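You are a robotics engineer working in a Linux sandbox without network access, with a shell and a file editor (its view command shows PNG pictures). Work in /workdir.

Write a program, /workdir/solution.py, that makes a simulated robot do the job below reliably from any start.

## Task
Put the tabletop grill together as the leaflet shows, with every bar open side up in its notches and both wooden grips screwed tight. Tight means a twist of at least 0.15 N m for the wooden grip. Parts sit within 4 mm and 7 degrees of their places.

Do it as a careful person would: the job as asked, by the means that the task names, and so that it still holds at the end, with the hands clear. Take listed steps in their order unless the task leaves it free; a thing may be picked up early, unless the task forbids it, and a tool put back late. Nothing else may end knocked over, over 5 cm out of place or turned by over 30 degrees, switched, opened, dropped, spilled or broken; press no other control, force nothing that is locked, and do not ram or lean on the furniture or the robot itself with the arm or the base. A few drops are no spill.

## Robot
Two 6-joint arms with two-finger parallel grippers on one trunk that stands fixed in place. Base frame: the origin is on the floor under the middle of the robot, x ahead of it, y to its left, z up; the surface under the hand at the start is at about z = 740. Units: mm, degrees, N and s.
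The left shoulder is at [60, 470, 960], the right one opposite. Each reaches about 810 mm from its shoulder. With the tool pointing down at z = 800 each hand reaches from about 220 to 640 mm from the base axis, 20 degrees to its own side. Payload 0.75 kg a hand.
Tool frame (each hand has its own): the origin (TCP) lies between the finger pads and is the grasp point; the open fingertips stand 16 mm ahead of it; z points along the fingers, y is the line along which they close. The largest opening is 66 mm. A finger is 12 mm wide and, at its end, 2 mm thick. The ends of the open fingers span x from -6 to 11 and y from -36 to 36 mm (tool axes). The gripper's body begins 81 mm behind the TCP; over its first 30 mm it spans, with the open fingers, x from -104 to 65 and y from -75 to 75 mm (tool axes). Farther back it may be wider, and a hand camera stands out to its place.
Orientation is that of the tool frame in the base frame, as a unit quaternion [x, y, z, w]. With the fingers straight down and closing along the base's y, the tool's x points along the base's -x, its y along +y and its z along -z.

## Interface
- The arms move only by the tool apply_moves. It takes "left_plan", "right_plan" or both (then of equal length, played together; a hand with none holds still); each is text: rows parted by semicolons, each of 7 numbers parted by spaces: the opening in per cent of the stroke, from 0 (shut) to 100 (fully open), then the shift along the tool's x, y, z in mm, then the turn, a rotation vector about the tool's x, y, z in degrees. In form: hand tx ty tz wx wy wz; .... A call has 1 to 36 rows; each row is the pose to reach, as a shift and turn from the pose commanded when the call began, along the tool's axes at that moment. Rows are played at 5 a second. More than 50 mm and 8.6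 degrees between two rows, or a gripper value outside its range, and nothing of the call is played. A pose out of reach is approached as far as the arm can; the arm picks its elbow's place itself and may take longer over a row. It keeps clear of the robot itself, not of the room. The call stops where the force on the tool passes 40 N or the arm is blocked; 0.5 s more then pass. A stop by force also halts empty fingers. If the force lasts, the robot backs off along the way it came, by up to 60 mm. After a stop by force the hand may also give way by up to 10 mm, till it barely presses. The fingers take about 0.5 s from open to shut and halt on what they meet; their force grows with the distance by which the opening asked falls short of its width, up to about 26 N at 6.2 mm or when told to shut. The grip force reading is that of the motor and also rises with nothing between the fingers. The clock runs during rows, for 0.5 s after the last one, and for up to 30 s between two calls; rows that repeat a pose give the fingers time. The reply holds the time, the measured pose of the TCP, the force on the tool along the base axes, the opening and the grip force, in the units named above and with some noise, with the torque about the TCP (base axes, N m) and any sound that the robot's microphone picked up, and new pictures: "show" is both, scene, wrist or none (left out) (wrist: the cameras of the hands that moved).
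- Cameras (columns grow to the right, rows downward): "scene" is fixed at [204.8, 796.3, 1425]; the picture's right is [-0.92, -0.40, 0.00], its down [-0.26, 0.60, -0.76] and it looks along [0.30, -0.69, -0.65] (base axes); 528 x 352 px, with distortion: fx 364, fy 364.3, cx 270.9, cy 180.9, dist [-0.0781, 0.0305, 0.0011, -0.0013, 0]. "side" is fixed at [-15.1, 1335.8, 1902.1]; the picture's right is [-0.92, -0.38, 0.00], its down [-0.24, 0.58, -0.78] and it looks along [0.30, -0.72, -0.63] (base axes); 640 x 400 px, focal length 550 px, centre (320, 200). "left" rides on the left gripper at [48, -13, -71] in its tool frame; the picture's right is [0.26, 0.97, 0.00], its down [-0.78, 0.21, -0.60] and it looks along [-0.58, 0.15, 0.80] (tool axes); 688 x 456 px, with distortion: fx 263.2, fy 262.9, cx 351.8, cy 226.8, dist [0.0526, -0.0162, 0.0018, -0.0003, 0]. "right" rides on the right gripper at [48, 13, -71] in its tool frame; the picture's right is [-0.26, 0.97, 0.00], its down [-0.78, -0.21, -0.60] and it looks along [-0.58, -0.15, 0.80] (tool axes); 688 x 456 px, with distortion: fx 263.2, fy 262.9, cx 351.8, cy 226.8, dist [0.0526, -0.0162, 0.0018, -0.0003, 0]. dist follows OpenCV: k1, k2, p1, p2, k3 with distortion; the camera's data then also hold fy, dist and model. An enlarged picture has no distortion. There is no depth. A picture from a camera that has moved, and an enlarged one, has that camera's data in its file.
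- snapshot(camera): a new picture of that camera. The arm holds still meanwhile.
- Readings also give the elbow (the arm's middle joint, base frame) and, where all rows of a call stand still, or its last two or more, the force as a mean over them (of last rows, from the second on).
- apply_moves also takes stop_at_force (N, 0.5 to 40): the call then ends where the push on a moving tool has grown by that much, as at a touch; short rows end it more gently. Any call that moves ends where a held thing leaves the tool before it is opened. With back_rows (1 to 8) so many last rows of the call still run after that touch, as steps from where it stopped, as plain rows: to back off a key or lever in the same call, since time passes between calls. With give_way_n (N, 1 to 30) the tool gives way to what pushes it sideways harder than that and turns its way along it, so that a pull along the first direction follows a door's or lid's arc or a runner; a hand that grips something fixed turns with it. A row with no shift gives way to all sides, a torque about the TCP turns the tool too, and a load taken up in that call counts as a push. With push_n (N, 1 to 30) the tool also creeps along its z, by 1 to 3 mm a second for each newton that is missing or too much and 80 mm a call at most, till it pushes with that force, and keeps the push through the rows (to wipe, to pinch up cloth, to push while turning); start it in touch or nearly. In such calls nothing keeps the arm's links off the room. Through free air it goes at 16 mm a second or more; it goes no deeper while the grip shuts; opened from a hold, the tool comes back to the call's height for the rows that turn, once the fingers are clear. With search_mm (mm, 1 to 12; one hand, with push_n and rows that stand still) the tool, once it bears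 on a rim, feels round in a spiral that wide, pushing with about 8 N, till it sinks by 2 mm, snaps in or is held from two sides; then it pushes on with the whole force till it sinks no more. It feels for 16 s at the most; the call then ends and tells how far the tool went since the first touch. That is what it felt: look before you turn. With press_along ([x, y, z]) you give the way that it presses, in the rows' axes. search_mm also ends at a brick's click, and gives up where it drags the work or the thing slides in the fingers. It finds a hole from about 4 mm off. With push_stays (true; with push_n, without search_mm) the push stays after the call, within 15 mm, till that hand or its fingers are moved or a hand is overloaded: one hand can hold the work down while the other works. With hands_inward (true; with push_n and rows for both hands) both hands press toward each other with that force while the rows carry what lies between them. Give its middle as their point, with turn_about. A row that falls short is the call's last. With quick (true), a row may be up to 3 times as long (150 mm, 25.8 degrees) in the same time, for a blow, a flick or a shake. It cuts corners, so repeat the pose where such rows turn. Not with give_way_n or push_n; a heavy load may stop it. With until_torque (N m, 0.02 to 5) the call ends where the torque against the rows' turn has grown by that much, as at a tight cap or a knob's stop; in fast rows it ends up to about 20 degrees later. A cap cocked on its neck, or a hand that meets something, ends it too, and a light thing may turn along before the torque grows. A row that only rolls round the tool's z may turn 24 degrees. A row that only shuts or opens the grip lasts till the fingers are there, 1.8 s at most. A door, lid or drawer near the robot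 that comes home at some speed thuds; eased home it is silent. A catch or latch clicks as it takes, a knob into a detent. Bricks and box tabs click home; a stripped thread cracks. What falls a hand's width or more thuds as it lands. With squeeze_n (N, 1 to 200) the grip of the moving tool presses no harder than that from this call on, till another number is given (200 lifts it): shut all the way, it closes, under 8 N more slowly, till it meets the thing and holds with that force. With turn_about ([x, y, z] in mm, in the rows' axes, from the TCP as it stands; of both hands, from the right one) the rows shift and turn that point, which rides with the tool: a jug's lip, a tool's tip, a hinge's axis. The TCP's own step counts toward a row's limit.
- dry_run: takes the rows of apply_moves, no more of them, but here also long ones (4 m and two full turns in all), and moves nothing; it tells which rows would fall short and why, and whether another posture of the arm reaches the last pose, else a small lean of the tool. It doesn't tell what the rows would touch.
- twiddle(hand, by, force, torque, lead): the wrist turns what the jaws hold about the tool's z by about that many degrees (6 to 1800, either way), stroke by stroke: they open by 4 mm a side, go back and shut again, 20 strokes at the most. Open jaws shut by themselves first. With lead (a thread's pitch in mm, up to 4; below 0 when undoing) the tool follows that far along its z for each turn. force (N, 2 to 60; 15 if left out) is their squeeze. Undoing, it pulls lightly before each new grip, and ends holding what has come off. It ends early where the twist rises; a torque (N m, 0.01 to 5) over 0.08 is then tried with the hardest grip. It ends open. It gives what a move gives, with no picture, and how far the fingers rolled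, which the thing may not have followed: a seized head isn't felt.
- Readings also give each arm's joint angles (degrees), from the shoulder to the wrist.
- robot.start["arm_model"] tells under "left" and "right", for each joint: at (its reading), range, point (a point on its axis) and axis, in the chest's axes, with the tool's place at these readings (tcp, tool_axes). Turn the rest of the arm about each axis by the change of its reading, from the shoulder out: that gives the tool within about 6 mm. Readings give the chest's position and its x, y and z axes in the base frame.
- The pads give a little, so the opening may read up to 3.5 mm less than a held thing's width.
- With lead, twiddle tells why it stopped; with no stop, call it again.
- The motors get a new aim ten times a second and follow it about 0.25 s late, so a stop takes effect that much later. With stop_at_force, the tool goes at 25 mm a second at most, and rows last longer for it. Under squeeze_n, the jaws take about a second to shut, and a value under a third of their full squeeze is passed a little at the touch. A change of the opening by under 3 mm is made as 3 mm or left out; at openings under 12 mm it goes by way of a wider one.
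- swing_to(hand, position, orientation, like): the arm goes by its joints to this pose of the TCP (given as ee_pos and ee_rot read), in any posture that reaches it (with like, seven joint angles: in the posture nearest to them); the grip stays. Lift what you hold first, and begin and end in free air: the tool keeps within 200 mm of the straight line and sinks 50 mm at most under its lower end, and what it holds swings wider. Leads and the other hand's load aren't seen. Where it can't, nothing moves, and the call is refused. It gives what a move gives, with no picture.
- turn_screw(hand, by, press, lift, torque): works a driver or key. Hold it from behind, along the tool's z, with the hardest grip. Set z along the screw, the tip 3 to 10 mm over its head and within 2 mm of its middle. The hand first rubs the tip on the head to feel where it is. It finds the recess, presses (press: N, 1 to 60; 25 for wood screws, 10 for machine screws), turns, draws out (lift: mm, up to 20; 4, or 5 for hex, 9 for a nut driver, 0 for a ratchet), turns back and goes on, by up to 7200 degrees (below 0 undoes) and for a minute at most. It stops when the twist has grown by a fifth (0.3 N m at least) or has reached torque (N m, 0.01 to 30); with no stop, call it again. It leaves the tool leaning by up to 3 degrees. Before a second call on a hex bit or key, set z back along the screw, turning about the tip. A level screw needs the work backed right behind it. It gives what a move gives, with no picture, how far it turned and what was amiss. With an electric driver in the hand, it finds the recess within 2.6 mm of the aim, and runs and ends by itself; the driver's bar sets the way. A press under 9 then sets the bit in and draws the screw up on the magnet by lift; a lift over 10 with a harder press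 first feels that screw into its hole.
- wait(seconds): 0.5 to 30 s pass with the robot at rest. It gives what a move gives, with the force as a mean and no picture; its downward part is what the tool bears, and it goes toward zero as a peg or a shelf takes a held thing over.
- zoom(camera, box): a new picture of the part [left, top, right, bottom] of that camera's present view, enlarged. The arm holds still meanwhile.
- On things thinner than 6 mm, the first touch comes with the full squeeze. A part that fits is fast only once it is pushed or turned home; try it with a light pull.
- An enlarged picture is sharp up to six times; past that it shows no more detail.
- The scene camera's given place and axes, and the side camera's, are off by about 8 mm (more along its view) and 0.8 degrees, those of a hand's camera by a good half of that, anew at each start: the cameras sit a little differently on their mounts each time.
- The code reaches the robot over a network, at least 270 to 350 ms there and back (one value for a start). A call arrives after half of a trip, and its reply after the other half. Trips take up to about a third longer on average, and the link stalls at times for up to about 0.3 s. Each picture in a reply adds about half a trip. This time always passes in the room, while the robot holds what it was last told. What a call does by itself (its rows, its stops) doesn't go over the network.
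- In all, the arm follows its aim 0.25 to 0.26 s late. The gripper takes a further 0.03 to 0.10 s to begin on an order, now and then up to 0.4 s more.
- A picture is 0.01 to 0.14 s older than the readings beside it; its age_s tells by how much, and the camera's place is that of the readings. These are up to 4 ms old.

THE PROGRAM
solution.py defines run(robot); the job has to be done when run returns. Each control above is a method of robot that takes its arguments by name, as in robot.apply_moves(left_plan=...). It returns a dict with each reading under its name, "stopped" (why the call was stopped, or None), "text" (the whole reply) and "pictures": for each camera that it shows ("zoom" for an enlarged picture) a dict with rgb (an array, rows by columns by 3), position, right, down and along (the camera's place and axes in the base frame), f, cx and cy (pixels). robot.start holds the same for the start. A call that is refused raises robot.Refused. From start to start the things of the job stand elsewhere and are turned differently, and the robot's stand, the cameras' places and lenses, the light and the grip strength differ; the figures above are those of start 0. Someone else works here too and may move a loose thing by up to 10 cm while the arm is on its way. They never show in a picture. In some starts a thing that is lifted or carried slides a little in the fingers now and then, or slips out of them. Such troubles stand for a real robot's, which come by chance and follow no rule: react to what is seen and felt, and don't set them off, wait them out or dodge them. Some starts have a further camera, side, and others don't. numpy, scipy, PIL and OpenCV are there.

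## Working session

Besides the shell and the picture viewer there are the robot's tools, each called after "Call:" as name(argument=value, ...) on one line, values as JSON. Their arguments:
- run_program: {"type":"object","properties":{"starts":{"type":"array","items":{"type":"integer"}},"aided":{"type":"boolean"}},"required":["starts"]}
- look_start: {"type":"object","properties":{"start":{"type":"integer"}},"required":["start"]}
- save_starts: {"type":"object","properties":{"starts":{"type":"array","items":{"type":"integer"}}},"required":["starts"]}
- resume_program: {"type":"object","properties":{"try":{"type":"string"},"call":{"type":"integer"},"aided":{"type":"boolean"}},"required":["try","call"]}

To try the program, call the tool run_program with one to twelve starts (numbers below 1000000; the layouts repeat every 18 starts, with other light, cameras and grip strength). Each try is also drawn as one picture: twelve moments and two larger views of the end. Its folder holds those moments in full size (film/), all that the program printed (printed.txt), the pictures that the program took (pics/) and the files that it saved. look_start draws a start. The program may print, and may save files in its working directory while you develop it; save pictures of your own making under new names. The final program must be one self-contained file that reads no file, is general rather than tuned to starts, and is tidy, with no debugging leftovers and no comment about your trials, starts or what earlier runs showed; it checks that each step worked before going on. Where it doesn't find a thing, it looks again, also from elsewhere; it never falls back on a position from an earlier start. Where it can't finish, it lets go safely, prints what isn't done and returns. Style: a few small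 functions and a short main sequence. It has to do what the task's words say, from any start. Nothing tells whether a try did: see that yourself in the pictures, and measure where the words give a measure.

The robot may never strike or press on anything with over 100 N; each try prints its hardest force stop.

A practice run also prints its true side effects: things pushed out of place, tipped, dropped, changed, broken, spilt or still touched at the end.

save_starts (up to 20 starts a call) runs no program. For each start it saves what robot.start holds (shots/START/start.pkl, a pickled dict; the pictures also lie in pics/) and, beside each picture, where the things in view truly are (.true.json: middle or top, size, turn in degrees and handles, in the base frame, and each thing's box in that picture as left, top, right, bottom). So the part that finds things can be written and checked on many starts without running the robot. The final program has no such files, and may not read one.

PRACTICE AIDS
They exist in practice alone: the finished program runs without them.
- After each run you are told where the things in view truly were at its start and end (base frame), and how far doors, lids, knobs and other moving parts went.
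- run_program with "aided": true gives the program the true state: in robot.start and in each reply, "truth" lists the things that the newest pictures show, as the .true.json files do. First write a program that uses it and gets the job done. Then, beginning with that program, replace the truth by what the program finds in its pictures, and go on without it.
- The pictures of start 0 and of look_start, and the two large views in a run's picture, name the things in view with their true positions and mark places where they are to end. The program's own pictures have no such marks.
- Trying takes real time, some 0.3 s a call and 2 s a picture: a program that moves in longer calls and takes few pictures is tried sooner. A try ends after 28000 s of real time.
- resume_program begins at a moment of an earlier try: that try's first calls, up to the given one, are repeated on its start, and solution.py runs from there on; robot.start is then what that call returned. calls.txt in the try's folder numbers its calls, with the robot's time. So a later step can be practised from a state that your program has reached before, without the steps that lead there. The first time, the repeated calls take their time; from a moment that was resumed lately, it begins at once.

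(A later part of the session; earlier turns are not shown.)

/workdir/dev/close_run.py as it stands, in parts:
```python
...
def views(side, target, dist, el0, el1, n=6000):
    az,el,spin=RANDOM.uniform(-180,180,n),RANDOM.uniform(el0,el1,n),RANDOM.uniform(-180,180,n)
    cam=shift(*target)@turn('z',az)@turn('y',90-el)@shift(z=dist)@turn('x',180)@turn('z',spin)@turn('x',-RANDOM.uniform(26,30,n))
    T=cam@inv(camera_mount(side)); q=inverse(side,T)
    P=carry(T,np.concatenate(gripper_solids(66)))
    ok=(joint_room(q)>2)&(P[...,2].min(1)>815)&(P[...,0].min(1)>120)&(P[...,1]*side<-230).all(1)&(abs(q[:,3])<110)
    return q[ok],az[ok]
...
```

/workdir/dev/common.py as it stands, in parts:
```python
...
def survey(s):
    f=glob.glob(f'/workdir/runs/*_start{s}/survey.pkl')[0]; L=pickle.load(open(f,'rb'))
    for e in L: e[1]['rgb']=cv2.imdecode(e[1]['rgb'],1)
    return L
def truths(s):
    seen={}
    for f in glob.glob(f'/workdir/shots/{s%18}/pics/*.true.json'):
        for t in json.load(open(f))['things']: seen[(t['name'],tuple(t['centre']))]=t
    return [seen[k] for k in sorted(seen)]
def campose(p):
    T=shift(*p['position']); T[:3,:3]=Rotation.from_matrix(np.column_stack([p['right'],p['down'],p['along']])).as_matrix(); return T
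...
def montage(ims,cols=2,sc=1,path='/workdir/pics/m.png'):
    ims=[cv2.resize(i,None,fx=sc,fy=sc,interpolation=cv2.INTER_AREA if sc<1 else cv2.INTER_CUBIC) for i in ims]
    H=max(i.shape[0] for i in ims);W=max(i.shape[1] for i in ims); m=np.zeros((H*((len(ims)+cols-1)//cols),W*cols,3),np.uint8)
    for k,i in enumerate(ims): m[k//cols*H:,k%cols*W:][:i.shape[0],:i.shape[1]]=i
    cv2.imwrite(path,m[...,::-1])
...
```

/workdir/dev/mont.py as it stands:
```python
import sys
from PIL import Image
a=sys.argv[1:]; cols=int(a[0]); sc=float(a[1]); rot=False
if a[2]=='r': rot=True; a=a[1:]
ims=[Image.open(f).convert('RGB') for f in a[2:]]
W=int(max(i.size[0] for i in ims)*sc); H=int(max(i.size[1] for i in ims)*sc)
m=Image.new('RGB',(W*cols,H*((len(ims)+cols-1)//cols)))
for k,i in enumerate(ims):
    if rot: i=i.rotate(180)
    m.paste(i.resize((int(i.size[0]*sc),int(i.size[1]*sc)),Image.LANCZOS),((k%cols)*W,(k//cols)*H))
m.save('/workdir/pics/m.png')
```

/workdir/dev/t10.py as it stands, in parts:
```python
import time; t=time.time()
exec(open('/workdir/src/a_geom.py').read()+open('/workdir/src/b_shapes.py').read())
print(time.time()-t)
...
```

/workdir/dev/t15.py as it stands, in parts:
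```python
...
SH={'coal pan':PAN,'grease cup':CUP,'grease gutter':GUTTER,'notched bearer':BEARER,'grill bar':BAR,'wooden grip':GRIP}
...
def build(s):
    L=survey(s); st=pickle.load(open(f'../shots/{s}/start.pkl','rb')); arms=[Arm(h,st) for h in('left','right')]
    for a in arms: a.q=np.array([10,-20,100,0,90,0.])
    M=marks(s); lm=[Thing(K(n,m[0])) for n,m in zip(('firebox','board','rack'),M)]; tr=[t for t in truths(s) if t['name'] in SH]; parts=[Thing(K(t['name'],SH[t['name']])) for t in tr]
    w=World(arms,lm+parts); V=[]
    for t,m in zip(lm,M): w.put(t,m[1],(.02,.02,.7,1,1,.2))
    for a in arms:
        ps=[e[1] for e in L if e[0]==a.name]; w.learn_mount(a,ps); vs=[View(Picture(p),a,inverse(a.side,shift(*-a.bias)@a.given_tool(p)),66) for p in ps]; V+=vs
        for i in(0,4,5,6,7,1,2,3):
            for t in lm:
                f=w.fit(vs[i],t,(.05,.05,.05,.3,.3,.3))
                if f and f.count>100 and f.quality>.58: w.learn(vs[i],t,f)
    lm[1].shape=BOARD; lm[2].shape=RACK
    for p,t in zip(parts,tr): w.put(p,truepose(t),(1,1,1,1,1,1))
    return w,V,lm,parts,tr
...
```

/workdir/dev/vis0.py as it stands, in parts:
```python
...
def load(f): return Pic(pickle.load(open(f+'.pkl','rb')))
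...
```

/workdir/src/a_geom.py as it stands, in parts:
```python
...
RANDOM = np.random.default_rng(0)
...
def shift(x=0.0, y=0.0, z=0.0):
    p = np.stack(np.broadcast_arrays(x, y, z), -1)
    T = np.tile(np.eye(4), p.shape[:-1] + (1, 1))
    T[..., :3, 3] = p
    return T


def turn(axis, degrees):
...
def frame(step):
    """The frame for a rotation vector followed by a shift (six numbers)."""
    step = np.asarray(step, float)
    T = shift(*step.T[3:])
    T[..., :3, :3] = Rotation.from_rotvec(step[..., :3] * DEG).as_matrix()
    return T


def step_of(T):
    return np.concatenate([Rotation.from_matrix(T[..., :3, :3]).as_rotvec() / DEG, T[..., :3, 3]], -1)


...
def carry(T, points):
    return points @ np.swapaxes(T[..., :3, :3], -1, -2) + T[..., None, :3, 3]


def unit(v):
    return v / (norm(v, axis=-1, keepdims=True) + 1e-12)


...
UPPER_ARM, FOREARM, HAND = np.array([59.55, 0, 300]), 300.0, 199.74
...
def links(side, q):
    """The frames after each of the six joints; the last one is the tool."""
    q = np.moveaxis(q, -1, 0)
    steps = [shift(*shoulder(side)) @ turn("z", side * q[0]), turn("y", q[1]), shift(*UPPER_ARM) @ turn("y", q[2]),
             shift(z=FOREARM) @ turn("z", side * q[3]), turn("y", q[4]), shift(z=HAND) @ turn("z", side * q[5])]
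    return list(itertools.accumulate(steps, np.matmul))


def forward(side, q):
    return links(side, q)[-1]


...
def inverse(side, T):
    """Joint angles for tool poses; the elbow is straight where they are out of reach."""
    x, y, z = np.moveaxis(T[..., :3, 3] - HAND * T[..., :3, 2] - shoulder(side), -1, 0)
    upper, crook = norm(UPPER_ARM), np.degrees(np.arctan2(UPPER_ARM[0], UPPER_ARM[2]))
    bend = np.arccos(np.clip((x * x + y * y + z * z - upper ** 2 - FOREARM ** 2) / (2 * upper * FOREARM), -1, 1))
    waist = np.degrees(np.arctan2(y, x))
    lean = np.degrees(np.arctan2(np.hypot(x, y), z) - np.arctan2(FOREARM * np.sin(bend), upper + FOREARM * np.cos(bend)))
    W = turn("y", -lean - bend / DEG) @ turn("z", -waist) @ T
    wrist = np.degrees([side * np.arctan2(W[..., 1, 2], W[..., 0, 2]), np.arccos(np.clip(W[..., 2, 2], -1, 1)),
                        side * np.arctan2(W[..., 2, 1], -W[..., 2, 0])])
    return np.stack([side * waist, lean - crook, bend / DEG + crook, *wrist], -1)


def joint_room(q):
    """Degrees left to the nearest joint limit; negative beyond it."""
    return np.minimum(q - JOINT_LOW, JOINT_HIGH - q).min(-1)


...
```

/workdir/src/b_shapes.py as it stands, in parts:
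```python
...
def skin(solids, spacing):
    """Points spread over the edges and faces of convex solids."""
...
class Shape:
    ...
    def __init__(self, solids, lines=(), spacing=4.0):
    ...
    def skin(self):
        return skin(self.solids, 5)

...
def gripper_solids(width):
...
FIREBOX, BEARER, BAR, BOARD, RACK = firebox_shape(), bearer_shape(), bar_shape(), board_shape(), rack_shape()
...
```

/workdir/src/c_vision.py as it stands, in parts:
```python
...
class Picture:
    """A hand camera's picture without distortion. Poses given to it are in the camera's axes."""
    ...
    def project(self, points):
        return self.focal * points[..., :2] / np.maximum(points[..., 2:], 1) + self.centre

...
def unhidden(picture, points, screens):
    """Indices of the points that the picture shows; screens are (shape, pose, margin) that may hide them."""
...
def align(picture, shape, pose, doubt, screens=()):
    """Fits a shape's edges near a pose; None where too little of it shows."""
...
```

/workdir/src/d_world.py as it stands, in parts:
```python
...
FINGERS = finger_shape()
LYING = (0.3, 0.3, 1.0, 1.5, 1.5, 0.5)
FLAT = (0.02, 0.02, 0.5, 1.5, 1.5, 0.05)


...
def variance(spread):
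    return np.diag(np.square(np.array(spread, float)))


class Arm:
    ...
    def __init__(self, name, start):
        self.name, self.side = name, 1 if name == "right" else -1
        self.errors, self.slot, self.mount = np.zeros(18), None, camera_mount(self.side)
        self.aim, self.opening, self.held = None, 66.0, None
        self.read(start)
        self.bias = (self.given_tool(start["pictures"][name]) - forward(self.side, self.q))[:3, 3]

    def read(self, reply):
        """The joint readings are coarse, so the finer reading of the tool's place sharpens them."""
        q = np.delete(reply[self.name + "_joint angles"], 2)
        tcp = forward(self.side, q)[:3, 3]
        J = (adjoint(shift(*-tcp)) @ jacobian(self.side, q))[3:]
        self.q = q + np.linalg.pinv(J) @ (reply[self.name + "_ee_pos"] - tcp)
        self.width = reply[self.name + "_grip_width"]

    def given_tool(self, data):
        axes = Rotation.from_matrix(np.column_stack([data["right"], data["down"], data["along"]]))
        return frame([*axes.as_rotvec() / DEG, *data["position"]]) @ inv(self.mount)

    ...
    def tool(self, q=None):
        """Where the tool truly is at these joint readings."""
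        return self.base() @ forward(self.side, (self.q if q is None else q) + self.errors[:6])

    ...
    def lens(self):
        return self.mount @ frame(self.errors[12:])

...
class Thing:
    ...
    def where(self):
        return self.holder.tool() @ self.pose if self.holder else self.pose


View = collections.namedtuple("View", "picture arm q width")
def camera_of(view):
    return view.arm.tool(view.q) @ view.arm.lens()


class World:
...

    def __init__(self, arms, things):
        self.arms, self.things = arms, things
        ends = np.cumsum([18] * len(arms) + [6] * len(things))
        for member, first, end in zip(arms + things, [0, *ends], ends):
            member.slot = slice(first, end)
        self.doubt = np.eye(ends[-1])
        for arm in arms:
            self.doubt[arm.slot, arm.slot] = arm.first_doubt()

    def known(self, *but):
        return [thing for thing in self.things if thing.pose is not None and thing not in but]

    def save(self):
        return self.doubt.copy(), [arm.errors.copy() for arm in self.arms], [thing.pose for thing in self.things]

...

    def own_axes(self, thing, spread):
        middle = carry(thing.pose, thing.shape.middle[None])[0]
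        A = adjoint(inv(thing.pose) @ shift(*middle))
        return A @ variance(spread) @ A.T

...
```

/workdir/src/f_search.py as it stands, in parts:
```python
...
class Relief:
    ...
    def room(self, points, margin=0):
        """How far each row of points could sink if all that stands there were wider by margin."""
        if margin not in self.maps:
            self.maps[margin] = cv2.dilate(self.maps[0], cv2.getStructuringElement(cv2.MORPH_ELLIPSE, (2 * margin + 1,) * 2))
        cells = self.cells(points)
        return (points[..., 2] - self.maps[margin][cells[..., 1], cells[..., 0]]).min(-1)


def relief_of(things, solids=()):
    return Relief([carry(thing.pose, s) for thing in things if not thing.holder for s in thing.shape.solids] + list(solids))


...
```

```bash
cd /workdir; python3 - <<'EOF'
import pickle,glob
st=pickle.load(open('shots/0/start.pkl','rb'))
print([ (j['range']) for j in st['arm_model']['right']['joints']] if 'joints' in st['arm_model']['right'] else st['arm_model']['right'])
print({k:v for k,v in st.items() if k not in('pictures','arm_model','text')})
print({k:v for k,v in st['pictures']['right'].items() if k!='rgb'})
EOF
grep -h "grip_width\|grasp" runs/005_start12/printed.txt | head -5; cat runs/006_start0/printed.txt | head -30 | cut -c1-220
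```

```text
{'at': [54.1, 27.12, 0.0, 62.59, 0.02, 91.1, 53.95], 'range': [[-175.0, 175.0], [-104.0, 70.0], [0.0, 0.0], [2.0, 178.0], [-175.0, 175.0], [-105.0, 126.0], [-175.0, 175.0]], 'point': [[60.0, -470.0, -48.1], [60.0, -470.0, 0.0], [60.0, -470.0, 0.0], [171.3, -316.3, 239.9], [288.6, -154.3, 240.9], [347.2, -73.3, 241.4], [346.3, -74.5, 136.7]], 'axis': [[0.0, 0.0, 1.0], [-0.81, 0.5864, 0.0], [0.0, 0.0, 0.0], [-0.81, 0.5864, 0.0], [0.5864, 0.81, 0.0052], [-0.81, 0.5864, 0.0004], [-0.0086, -0.0112, -0.9999]], 'slides': [False, False, False, False, False, False, False], 'tcp': [345.6, -75.5, 41.7], 'tool_axes': [[-1.0, -0.0017, 0.0078], [-0.0018, 0.9999, -0.0112], [-0.0078, -0.0112, -0.9999]]}
{'stopped': None, 'time': 0.0, 'left_ee_pos': [306.1, 178.9, 1093.1], 'left_ee_rot': [-0.001, 1.0, 0.005, -0.003], 'left_ft_force': [-0.8, 0.6, -0.8], 'left_torque': [-0.02, 0.0, -0.02], 'left_grip_width': 65.9, 'left_grasp_force': 0.0, 'left_joint angles': [49.8, 5.2, 0.0, 77.3, 0.0, 98.3, 49.8], 'left_elbow': [115.9, 404.1, 1253.0], 'right_ee_pos': [345.5, -75.7, 1001.8], 'right_ee_rot': [-0.001, 1.0, -0.005, -0.003], 'right_ft_force': [0.7, 0.4, 0.0], 'right_torque': [0.03, 0.04, 0.0], 'right_grip_width': 65.9, 'right_grasp_force': 0.2, 'right_joint angles': [54.1, 27.1, 0.0, 62.6, 0.0, 91.1, 53.9], 'right_elbow': [170.9, -316.0, 1200.0], 'chest position': [0.0, 0.1, 960.1], 'chest axes': [[1.0, 0.0, 0.0], [0.0, 1.0, 0.0], [0.0, 0.0, 1.0]]}
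{'position': array([ 298.7,  -62.6, 1072.2]), 'right': array([ 0.2539,  0.9672, -0.0128]), 'down': array([ 0.7809, -0.1971,  0.5927]), 'along': array([ 0.5707, -0.1605, -0.8053]), 'f': 263.2, 'cx': 351.8, 'cy': 226.8, 'fy': 262.9, 'dist': array([ 0.0526, -0.0162,  0.0018, -0.0003,  0.    ]), 'model': 'radial', 'age_s': 0.022}
swing [407.4, 29.7, 892.5] [-13.0, 17.2, -2.4] [0.0, 0.19, 0.04] 65.9 0.1 None 4.0
fix [409.8, 24.6, 899.9] [-14.0, 19.7, -2.6] [-0.16, -0.12, 0.01] 65.9 0.0 None 5.1
fix [408.8, 23.6, 900.0] [-2.0, 2.2, 0.4] [0.06, 0.11, -0.01] 65.9 0.0 None 6.3
fix [409.1, 23.3, 895.5] [8.6, -10.7, 3.5] [0.12, 0.21, 0.0] 65.9 0.0 None 7.3
fix [407.2, 25.7, 895.3] [-4.4, 4.7, -1.9] [-0.1, -0.23, 0.01] 65.9 0.1 None 8.4
down [412.2, 21.8, 833.2] [2.5, -4.0, 4.9] [0.23, 0.05, 0.0] 65.9 0.1 None 10.7
down [409.4, 25.9, 817.9] [2.4, -3.8, 4.4] [0.14, 0.21, 0.02] 65.9 0.1 None 11.7
shut [403.2, 24.3, 815.4] [-5.6, 3.6, 6.6] [-0.04, -0.16, -0.06] 2.9 25.7 None 13.2
time: 13.2
left_ee_pos: [403.2, 24.3, 815.4]
left_ee_rot: [0.693, 0.721, -0.004, -0.004]
left_ft_force: [-5.6, 3.6, 6.6]
left_mean force: [-1.02, -0.96, 6.33]
left_torque: [-0.04, -0.16, -0.06]
left_grip_width: 2.9
left_grasp_force: 25.7
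left_joint angles: [52.3, 52.7, 0.0, 52.7, 0.5, 75.0, -35.6]
left_elbow: [228.0, 252.9, 1095.0]
right_ee_pos: [301.3, -349.3, 1042.4]
right_ee_rot: [-0.23, 0.973, -0.004, -0.015]
right_ft_force: [5.0, 2.6, 0.7]
right_mean force: [5.33, 2.74, 0.22]
right_torque: [-0.04, -0.03, -0.03]
right_grip_width: 65.9
right_grasp_force: 0.0
right_joint angles: [26.5, -15.5, 0.0, 109.9, 0.0, 87.5, -0.1]
right_elbow: [39.9, -479.8, 1265.1]
left joints allow a turn about the tool's z of: [140.0, -210.0]
chest position: [-0.2, 0.2, 960.1]
chest axes: [[1.0, 0.0, 0.0002], [0.0, 1.0, -0.0001], [-0.0002, 0.0001, 1.0]]
```

```bash
cd /workdir; python3 dev/mont.py 3 0.9 shots/{3,10,6,14,17,1}/pics/000_scene.png
```

```text
(no output)
```

View /workdir/pics/m.png

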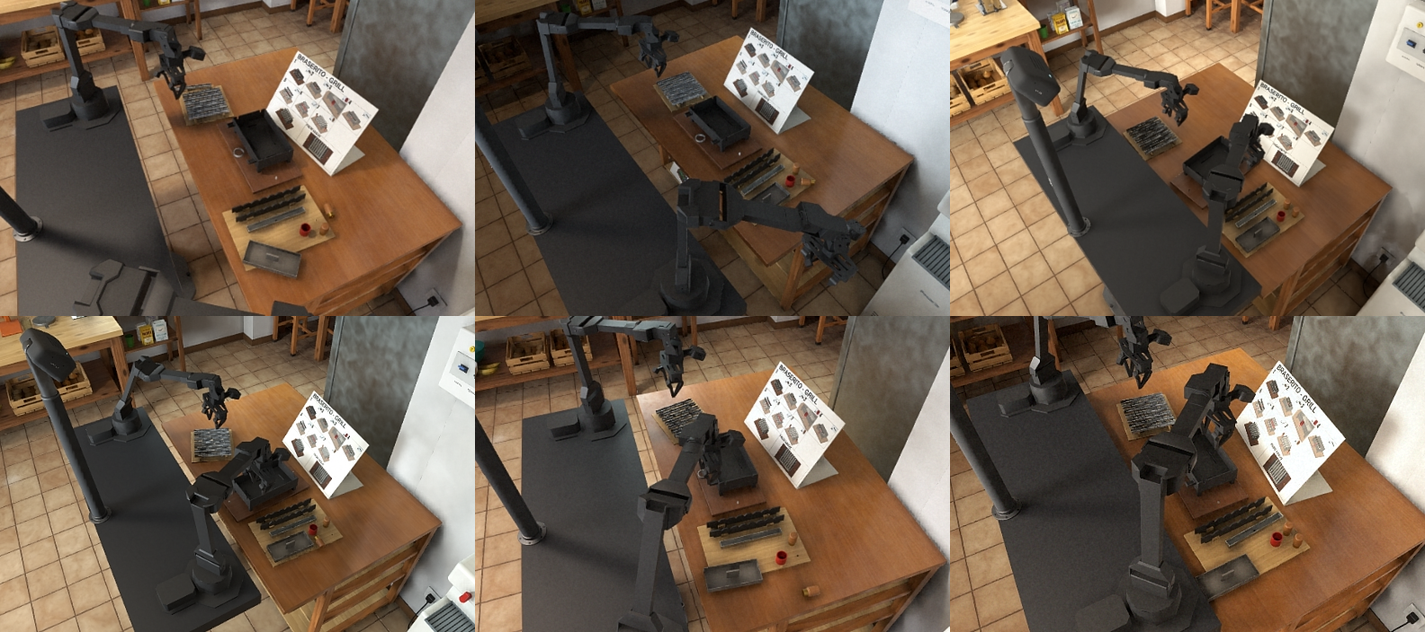

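```bash
cd /workdir/dev; cat > t.py <<'EOF'
exec(open("t15.py").read().split("\nif __name__")[0])
print({t['name'] for t in truths(3)})
for s in range(18):
    tr=truths(s); f=[t for t in tr if 'firebox' in t['name']][0]
    print(s,f['centre'][:2],f['yaw'],[(t['name'],t['centre'],t['size'],t['yaw']) for t in tr if t['name'] not in SH and 'firebox' not in t['name'] and 'board' not in t['name']])
ims=[]
for s in (1,3,9,14):
    L=survey(s); ims+=[L[i][1]['rgb'] for i in (1,2,9,10)]
montage(ims,4,.6)
EOF
python3 t.py | cut -c1-200
```

```text
{'grease cup', 'notched bearer', 'grease gutter', 'grill bar', 'grill firebox', 'grill bar board', 'coal pan', 'wooden grip'}
0 [519.0, 34.0] -177.0 []
1 [405.0, -66.0] -93.0 []
2 [491.0, 33.0] -93.0 []
3 [616.0, 85.0] -90.0 []
4 [412.0, 11.0] -24.0 []
5 [405.0, 139.0] -91.0 []
6 [428.0, -60.0] 6.0 []
7 [424.0, 80.0] 175.0 []
8 [515.0, 81.0] -92.0 []
9 [415.0, -10.0] -90.0 []
10 [557.0, 84.0] -91.0 []
11 [397.0, 30.0] -90.0 []
12 [425.0, -5.0] 179.0 []
13 [405.0, -68.0] -88.0 []
14 [465.0, -132.0] -178.0 []
15 [465.0, -10.0] -90.0 []
16 [422.0, 34.0] -88.0 []
17 [467.0, 137.0] -91.0 []
```

View /workdir/pics/m.png

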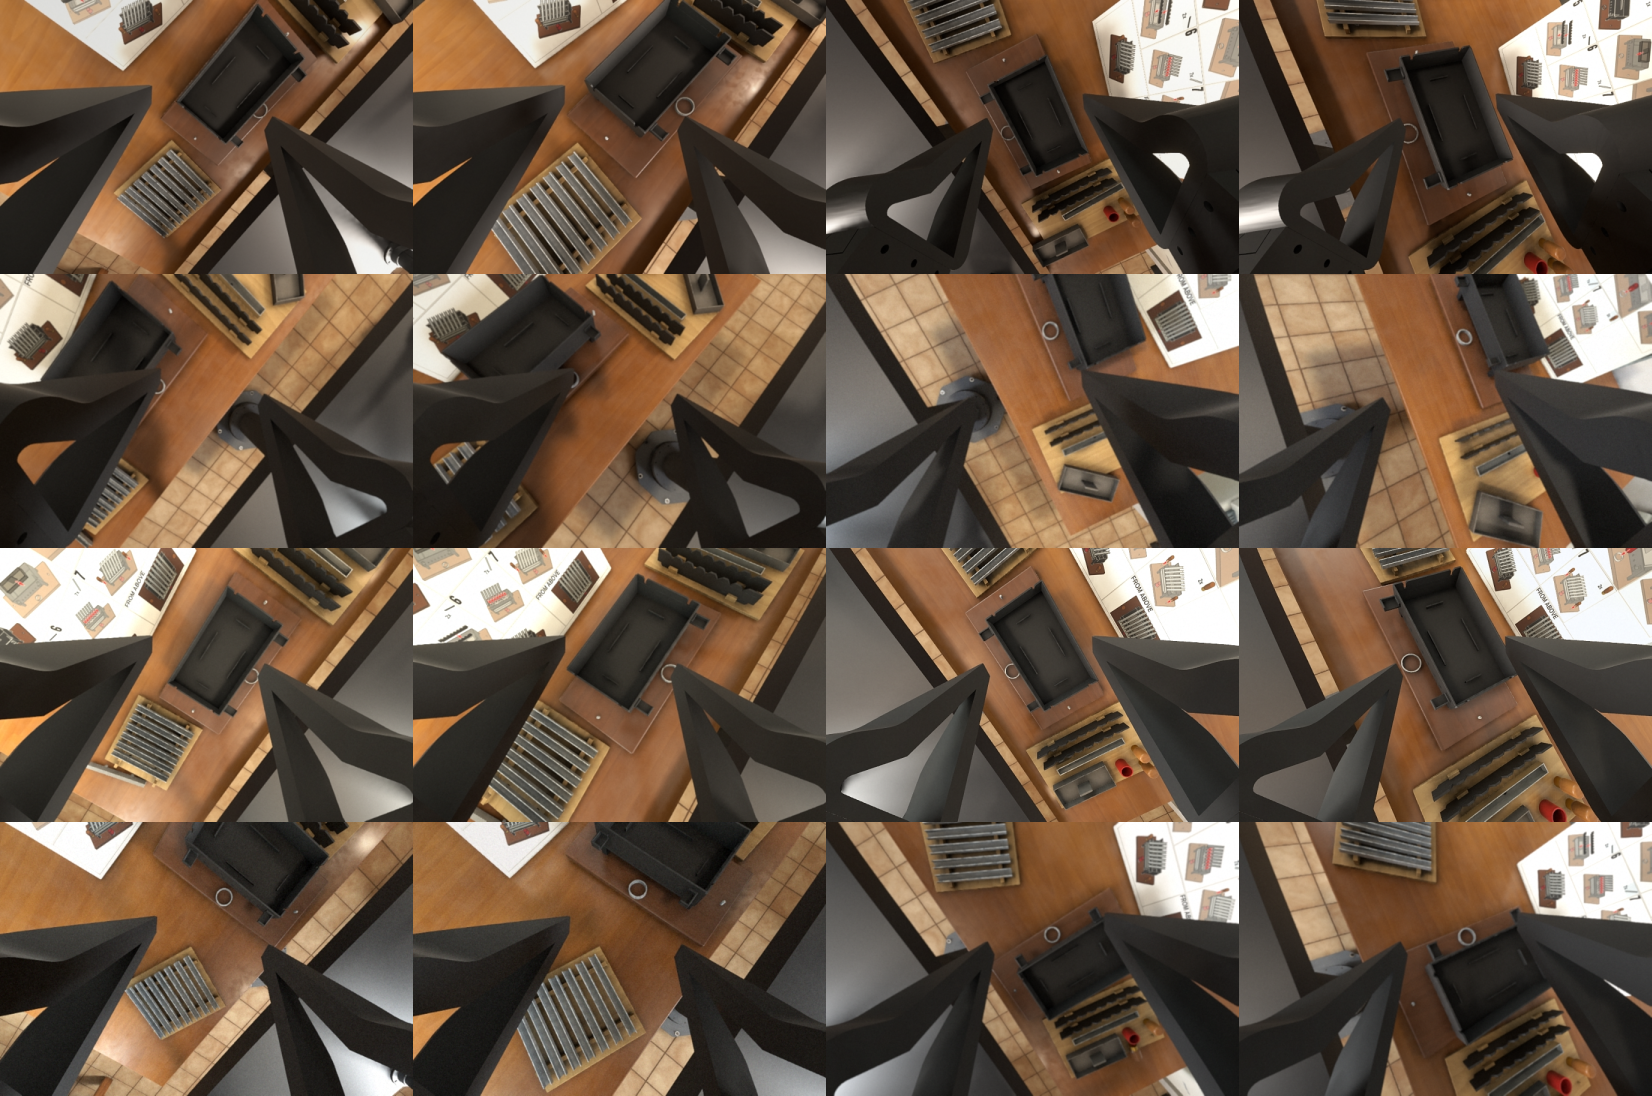

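```bash
cd /workdir/dev; cat > t21.py <<'EOF'
exec(open("t15.py").read().split("\nif __name__")[0])
from scipy.optimize import least_squares
for s in (3,10,17,14,9,0,4):
    st=pickle.load(open(f'../shots/{s}/start.pkl','rb')); d=st['pictures']['scene']; pic=Picture(d); C=campose(d)
    f=[t for t in truths(s) if 'firebox' in t['name']][0]
    M=align(pic,FIREBOX,inv(C)@shift(*f['centre'][:2],740)@turn('z',f['yaw']),variance((1,1,1,15,15,15))); 
    C=shift(*f['centre'][:2],740)@turn('z',f['yaw'])@inv(M.pose) if M.quality>.6 else C
    m=(pic.rgb.min(2)>170).astype(np.uint8); m=cv2.morphologyEx(m,cv2.MORPH_OPEN,np.ones((2,2)))
    cs=cv2.findContours(m,cv2.RETR_EXTERNAL,cv2.CHAIN_APPROX_NONE)[0]; u=pic.project(carry(inv(C),np.array([[f['centre'][0]+250,f['centre'][1],860.]])))[0]
    c=min([c for c in cs if cv2.contourArea(c)>2000],key=lambda c:norm(c.mean(0)[0]-u)); h=cv2.convexHull(c)
    for e in range(2,30):
        q=cv2.approxPolyDP(h,e,True)[:,0]
        if len(q)<=4: break
    def cor(p): return carry(shift(p[0],p[1],742)@turn('z',p[2])@turn('y',p[3]),np.array([[0,-p[4]/2,0],[0,p[4]/2,0],[0,p[4]/2,p[5]],[0,-p[4]/2,p[5]]]))
    best=min((least_squares(lambda p:(pic.project(carry(inv(C),cor(p)))-np.roll(q[::sg],k,0)).ravel(),[f['centre'][0]+200,0,0,25,400,290]) for k in range(4) for sg in(1,-1)),key=lambda r:r.cost+100*(r.x[4]<0 or r.x[5]<0))
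    print(s,round(M.quality,2),f['centre'][:2],f['yaw'],best.x,round(best.cost,1))
EOF
python3 t21.py
```

```text
3 0.74 [616.0, 85.0] -90.0 [792.06  70.51   9.7   29.02 424.8  289.97] 1.0
10 0.69 [557.0, 84.0] -91.0 [788.64 133.57  -2.88  28.58 407.65 296.41] 0.1
17 0.6 [467.0, 137.0] -91.0 [675.63 166.47   7.99  28.34 402.09 294.78] 0.2
14 0.63 [465.0, -132.0] -178.0 [ 714.14 -110.74   -3.81   28.94  412.21  294.3 ] 0.1
9 0.77 [415.0, -10.0] -90.0 [629.35  24.14   1.8   29.96 419.72 298.93] 0.2Traceback (most recent call last):
  File "/workdir/dev/t21.py", line 15, in <module>
    best=min((least_squares(lambda p:(pic.project(carry(inv(C),cor(p)))-np.roll(q[::sg],k,0)).ravel(),[f['centre'][0]+200,0,0,25,400,290]) for k in range(4) for sg in(1,-1)),key=lambda r:r.cost+100*(r.x[4]<0 or r.x[5]<0))
  File "/workdir/dev/t21.py", line 15, in <genexpr>
    best=min((least_squares(lambda p:(pic.project(carry(inv(C),cor(p)))-np.roll(q[::sg],k,0)).ravel(),[f['centre'][0]+200,0,0,25,400,290]) for k in range(4) for sg in(1,-1)),key=lambda r:r.cost+100*(r.x[4]<0 or r.x[5]<0))
              ~~~~~~~~~~~~~^^^^^^^^^^^^^^^^^^^^^^^^^^^^^^^^^^^^^^^^^^^^^^^^^^^^^^^^^^^^^^^^^^^^^^^^^^^^^^^^^^^^^^^^^^^^^^^^^^^^^^^^^^^^^^^
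    return func(*args, **kwargs)
    vector_fun = VectorFunction(
        fun_wrapped,
    ...<6 lines>...
        workers=workers
    )
    self._update_fun()
    ~~~~~~~~~~~~~~~~^^
    self.f = self.fun_wrapped(xp_copy(self.x))
             ~~~~~~~~~~~~~~~~^^^^^^^^^^^^^^^^^
    return np.atleast_1d(self.fun(x))
                         ~~~~~~~~^^^
    return self.f(x, *self.args, **self.kwargs)
           ~~~~~~^^^^^^^^^^^^^^^^^^^^^^^^^^^^^^
  File "/workdir/dev/t21.py", line 15, in <lambda>
    best=min((least_squares(lambda p:(pic.project(carry(inv(C),cor(p)))-np.roll(q[::sg],k,0)).ravel(),[f['centre'][0]+200,0,0,25,400,290]) for k in range(4) for sg in(1,-1)),key=lambda r:r.cost+100*(r.x[4]<0 or r.x[5]<0))
                                      ~~~~~~~~~~~~~~~~~~~~~~~~~~~~~~~~~^~~~~~~~~~~~~~~~~~~~~
ValueError: operands could not be broadcast together with shapes (4,2) (5,2) 
```

```bash
cd /workdir
python3 - <<'EOF'
p='/workdir/src/a_geom.py'; s=open(p).read()
s=s.replace('''    """Joint angles for tool poses; the elbow is straight where they are out of reach."""''','''    """Joint angles for tool poses; where these are out of reach the tool falls short, with the elbow past its limit."""''')
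s=s.replace("(2 * upper * FOREARM), -1, 1))","(2 * upper * FOREARM), -1, 0.96))")
open(p,'w').write(s)
p='/workdir/src/d_world.py'; s=open(p).read()
s=s.replace('''        self.aim, self.opening, self.held = None, 66.0, None
        self.read(start)
''','''        self.aim, self.sag, self.opening, self.held = None, np.array([0, 1.2, 0, 0, 0, 0]), OPEN, None
        self.sample = Picture(start["pictures"][name])
        self.read(start)
''')
s=s.replace('''LYING = (0.3, 0.3, 1.0, 1.5, 1.5, 0.5)
FLAT = (0.02, 0.02, 0.5, 1.5, 1.5, 0.05)
''','''OPEN = 66.0
''')
s=s.replace('''    def __init__(self, arms, things):
        self.arms, self.things = arms, things
''','''    def __init__(self, robot, arms, things):
        self.robot, self.arms, self.things, self.views, self.barriers = robot, arms, things, [], []
''')
s=s.replace('''    def save(self):''','''    def other(self, arm):
        return self.arms[arm is self.arms[0]]

    def save(self):''')
open(p,'w').write(s)
p='/workdir/src/b_shapes.py'; s=open(p).read()
open(p,'w').write(s)
EOF
sed -i 's/w=World(arms,lm+parts)/w=World(None,arms,lm+parts)/' dev/t15.py
cat > src/g_motion.py <<'EOF'
# ---------------------------------------------------------------- moving

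HOME = np.array([10, -20, 100, 0, 90, 0.0])
PLAY = np.array([0.12, 1.0, 0.3, 0.2, 0.2, 0.15])
HAND_BALLS = np.array([[0, 0, -200, 55], [0, 0, -145, 55], [0, 0, -95, 80], [-85, 0, -115, 42], [55, 0, -80, 38],
                       [0, 0, -45, 62], [0, 0, 0, 40]])


class Trouble(Exception):
    """A step that did not go as planned."""


@functools.lru_cache(None)
def hand_points(width):
    solids = gripper_solids(width)
    return np.concatenate([skin(solids[:2], 4), skin(solids[2:], 14)])


def bulk(arm):
    """Points on the hand and on what it holds, in the tool's axes."""
    if arm.held:
        return np.concatenate([hand_points(round(arm.width)), carry(arm.held.pose, arm.held.shape.skin)])
    return hand_points(round(max(arm.width, arm.opening)))


def obstacles(world, *but):
    return relief_of(world.known(*but), world.barriers)


def balls(arm, q):
    """Spheres round the forearm, the hand and what it holds."""
    frames, own = links(arm.side, q), HAND_BALLS
    if arm.held:
        own = np.concatenate([own, np.insert(carry(arm.held.pose, arm.held.kind.core), 3, 25, 1)])
    forearm = shift(z=np.arange(0, 300, 60))[:, :3, 3]
    return np.concatenate([carry(frames[2], forearm), carry(frames[5], own[:, :3])], -2), np.r_[[45] * 5, own[:, 3]]


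def arm_gap(arm, q, other, other_q):
    (a, ra), (b, rb) = balls(arm, q), balls(other, other_q)
    return (norm(a[..., :, None, :] - b[..., None, :, :], axis=-1) - ra[:, None] - rb).min((-1, -2))


def take_readings(world, reply):
    for arm in world.arms:
        arm.read(reply)
    return reply


def swing(world, arm, q):
    """Goes to joint angles by the robot's own means, after which the commanded pose is known."""
    T = forward(arm.side, q - arm.sag)
    reply = world.robot.swing_to(hand=arm.name, position=T[:3, 3].tolist(), like=np.insert(q, 2, 0).tolist(),
                                 orientation=Rotation.from_matrix(T[:3, :3]).as_quat().tolist())
    take_readings(world, reply)
    arm.aim = arm.q.copy() if reply["stopped"] else q - arm.sag


def command(world, arm, aims, **options):
    """Sends joint aims as rows; returns why the robot stopped, if it did."""
    for first in range(0, len(aims), 22):
        part = np.array(aims[first:first + 22])
        steps = step_of(inv(forward(arm.side, arm.aim)) @ forward(arm.side, part))
        rows = ";".join(" ".join(f"{v:.3f}" for v in (arm.opening / OPEN * 100, *step[3:], *step[:3])) for step in steps)
        reply = take_readings(world, world.robot.apply_moves(**{arm.name + "_plan": rows}, **options))
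        arm.aim = arm.q.copy() if reply["stopped"] else part[-1]
        if reply["stopped"]:
            return reply["stopped"]


def between(arm, start, end, stride=45.0):
    """Joint angles on the way from start to end, at most stride apart."""
    T = forward(arm.side, np.linspace(start, end, 9))
    steps = step_of(inv(T[:-1]) @ T[1:])
    count = 8 * max(norm(steps[:, 3:], axis=1).max() / stride, norm(steps[:, :3], axis=1).max() / 7.5)
    return list(np.linspace(start, end, int(count) + 2)[1:])


def follow(world, arm, path, **options):
    """Goes along joint angles. Each joint is led by as much as its friction makes it trail."""
    at, lead, aims = arm.q, arm.aim + arm.sag - arm.q, [arm.aim]
    for q in path:
        moves = abs(q - at) > 0.03
        lead, at = np.where(moves, PLAY * np.sign(q - at), lead), np.where(moves, q, at)
        aims += between(arm, aims[-1], at - arm.sag + lead)
    travelled = abs(np.diff([arm.q, *path], axis=0)).sum(0)
    stopped = command(world, arm, aims[1:] + aims[-1:] * 2 + [at - arm.sag], **options)
    world.drift(arm, travelled)
    if stopped:
        raise Trouble(stopped)
    return np.where(travelled > 0.03, arm.q - at, 0)


def line(arm, start, end, stride):
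    step = step_of(inv(start) @ end)
    count = int(max(norm(step[3:]) / stride, norm(step[:3]) / 5)) + 1
    return list(arm.joints(start @ frame(np.outer(np.arange(1, count + 1) / count, step))))


def settle(world, arm, tool, within=0.5):
    """Corrects in free air until the fingertips are at their place."""
    marks = np.array([[-25, 0, 30], [25, 0, 30]])
    for _ in range(4):
        error = carry(arm.tool(), marks) - carry(tool, marks)
        if norm(error * (1, 1, 0.4), axis=1).max() < within:
            break
        arm.sag = arm.sag + 0.7 * follow(world, arm, [arm.joints(tool)])


def way(world, arm, goal):
    """The lowest clear path to joint angles: straight up, across by the joints, straight down."""
    relief, points, ends = obstacles(world), bulk(arm), arm.tool(np.array([arm.q, goal]))
    heights = (0, 25, 50, 80, 120, 170, 230, 300)
    for up, down in sorted(itertools.product(heights, heights), key=sum):
        rise = line(arm, ends[0], shift(z=up) @ ends[0], 15) if up else [arm.q]
        fall = line(arm, ends[1], shift(z=down) @ ends[1], 25)[::-1] if down else []
        across = between(arm, rise[-1], (fall + [goal])[0], 15)
        path = rise + across[2::3] + fall + [goal]
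        if joint_room(np.array(path)).min() > -6 and relief.room(carry(arm.tool(np.array(rise[-1:] + across)), points), 10).min() > 12:
            return path
    raise Trouble("no clear way")


def travel(world, arm, goal):
    other = world.other(arm)
    path = way(world, arm, goal)
    if arm_gap(arm, np.array(path), other, other.q).min() < 15 and norm(other.q - HOME) > 5:
        follow(world, other, way(world, other, HOME))
    arm.sag = arm.sag + 0.7 * follow(world, arm, path)


def set_opening(world, arm, opening, **options):
    arm.opening = opening
    command(world, arm, [arm.aim] * 2, **options)


EOF
python3 - <<'EOF'
p='/workdir/src/d_world.py'; s=open(p).read()
s=s.replace('''    def own_axes(self''','''    def drift(self, arm, travelled):
        """An arm's errors are not quite the same in another posture."""
        joints = slice(arm.slot.start, arm.slot.start + 6)
        self.doubt[joints, joints] += variance([0.03, 0.04, 0.04, 0.1, 0.1, 0.1]) * min(1, travelled.max() / 40)

    def own_axes(self''')
open(p,'w').write(s)
EOF
cat > src/h_look.py <<'EOF'
# ---------------------------------------------------------------- looking

def viewpoint(world, arm, points, distances, elevations, unlike=(), shape=None, pose=None):
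    """Joint angles from which a hand camera sees the points well, and from another side than the directions unlike."""
    count, centre, other = 4000, points.mean(0), world.other(arm)
    azimuth, spin = RANDOM.uniform(-180, 180, (2, count))
    distance, elevation, pitch = (RANDOM.uniform(*ends, count) for ends in (distances, elevations, (14, 28)))
    cameras = (shift(*centre) @ turn("z", azimuth) @ turn("y", 90 - elevation) @ shift(z=distance) @ turn("x", 180)
               @ turn("z", spin) @ turn("x", -pitch))
    q = arm.joints(cameras @ inv(arm.lens()))
    costs = abs(q - arm.q).max(1) / 300 + abs(q[:, 3]) / 200 + distance / 500
    for direction in unlike:
        costs += np.maximum(0, unit(cameras[:, :3, 3] - centre) @ direction) ** 3
    costs[(joint_room(q) < 3) | (arm_gap(arm, q, other, other.q) < 25)] = np.inf
    relief, best = obstacles(world), (np.inf, None)
    for k in np.argsort(costs)[:150]:
        hand = carry(arm.tool(q[k]), bulk(arm))
        if costs[k] < best[0] and relief.room(hand, 10) > 25 and hand[:, 0].min() > 110:
            view = View(arm.sample, arm, q[k], arm.width)
            screens = world.screens(view, None) if shape is None else world.screens(view, shape)
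            seen = unhidden(view.picture, carry(inv(camera_of(view)), points), screens)
            best = min(best, (costs[k] + 3 * (1 - len(seen) / len(points)), k))
    return None if best[1] is None else q[best[1]]


def take_picture(world, arm, points=None):
    """A picture by a hand camera, enlarged round the points if some are given."""
    take_readings(world, world.robot.wait(seconds=0.5))
    if points is None:
        data = world.robot.snapshot(camera=arm.name)["pictures"][arm.name]
    else:
        pixels = arm.sample.project(carry(inv(arm.tool() @ arm.lens()), points)).clip(0, arm.sample.size)
        size = arm.sample.size * np.clip(((np.ptp(pixels, axis=0) + 24) / arm.sample.size).max(), 0.2, 0.9)
        corner = ((pixels.min(0) + pixels.max(0) - size) / 2).clip(0, arm.sample.size - size)
        data = world.robot.zoom(camera=arm.name, box=np.r_[corner, corner + size].round().tolist())["pictures"]["zoom"]
    view = View(Picture(data), arm, inverse(arm.side, shift(*-arm.bias) @ arm.given_tool(data)), arm.width)
    world.views.append(view)
    return view, data


EOF
```

```text
(no output)
```

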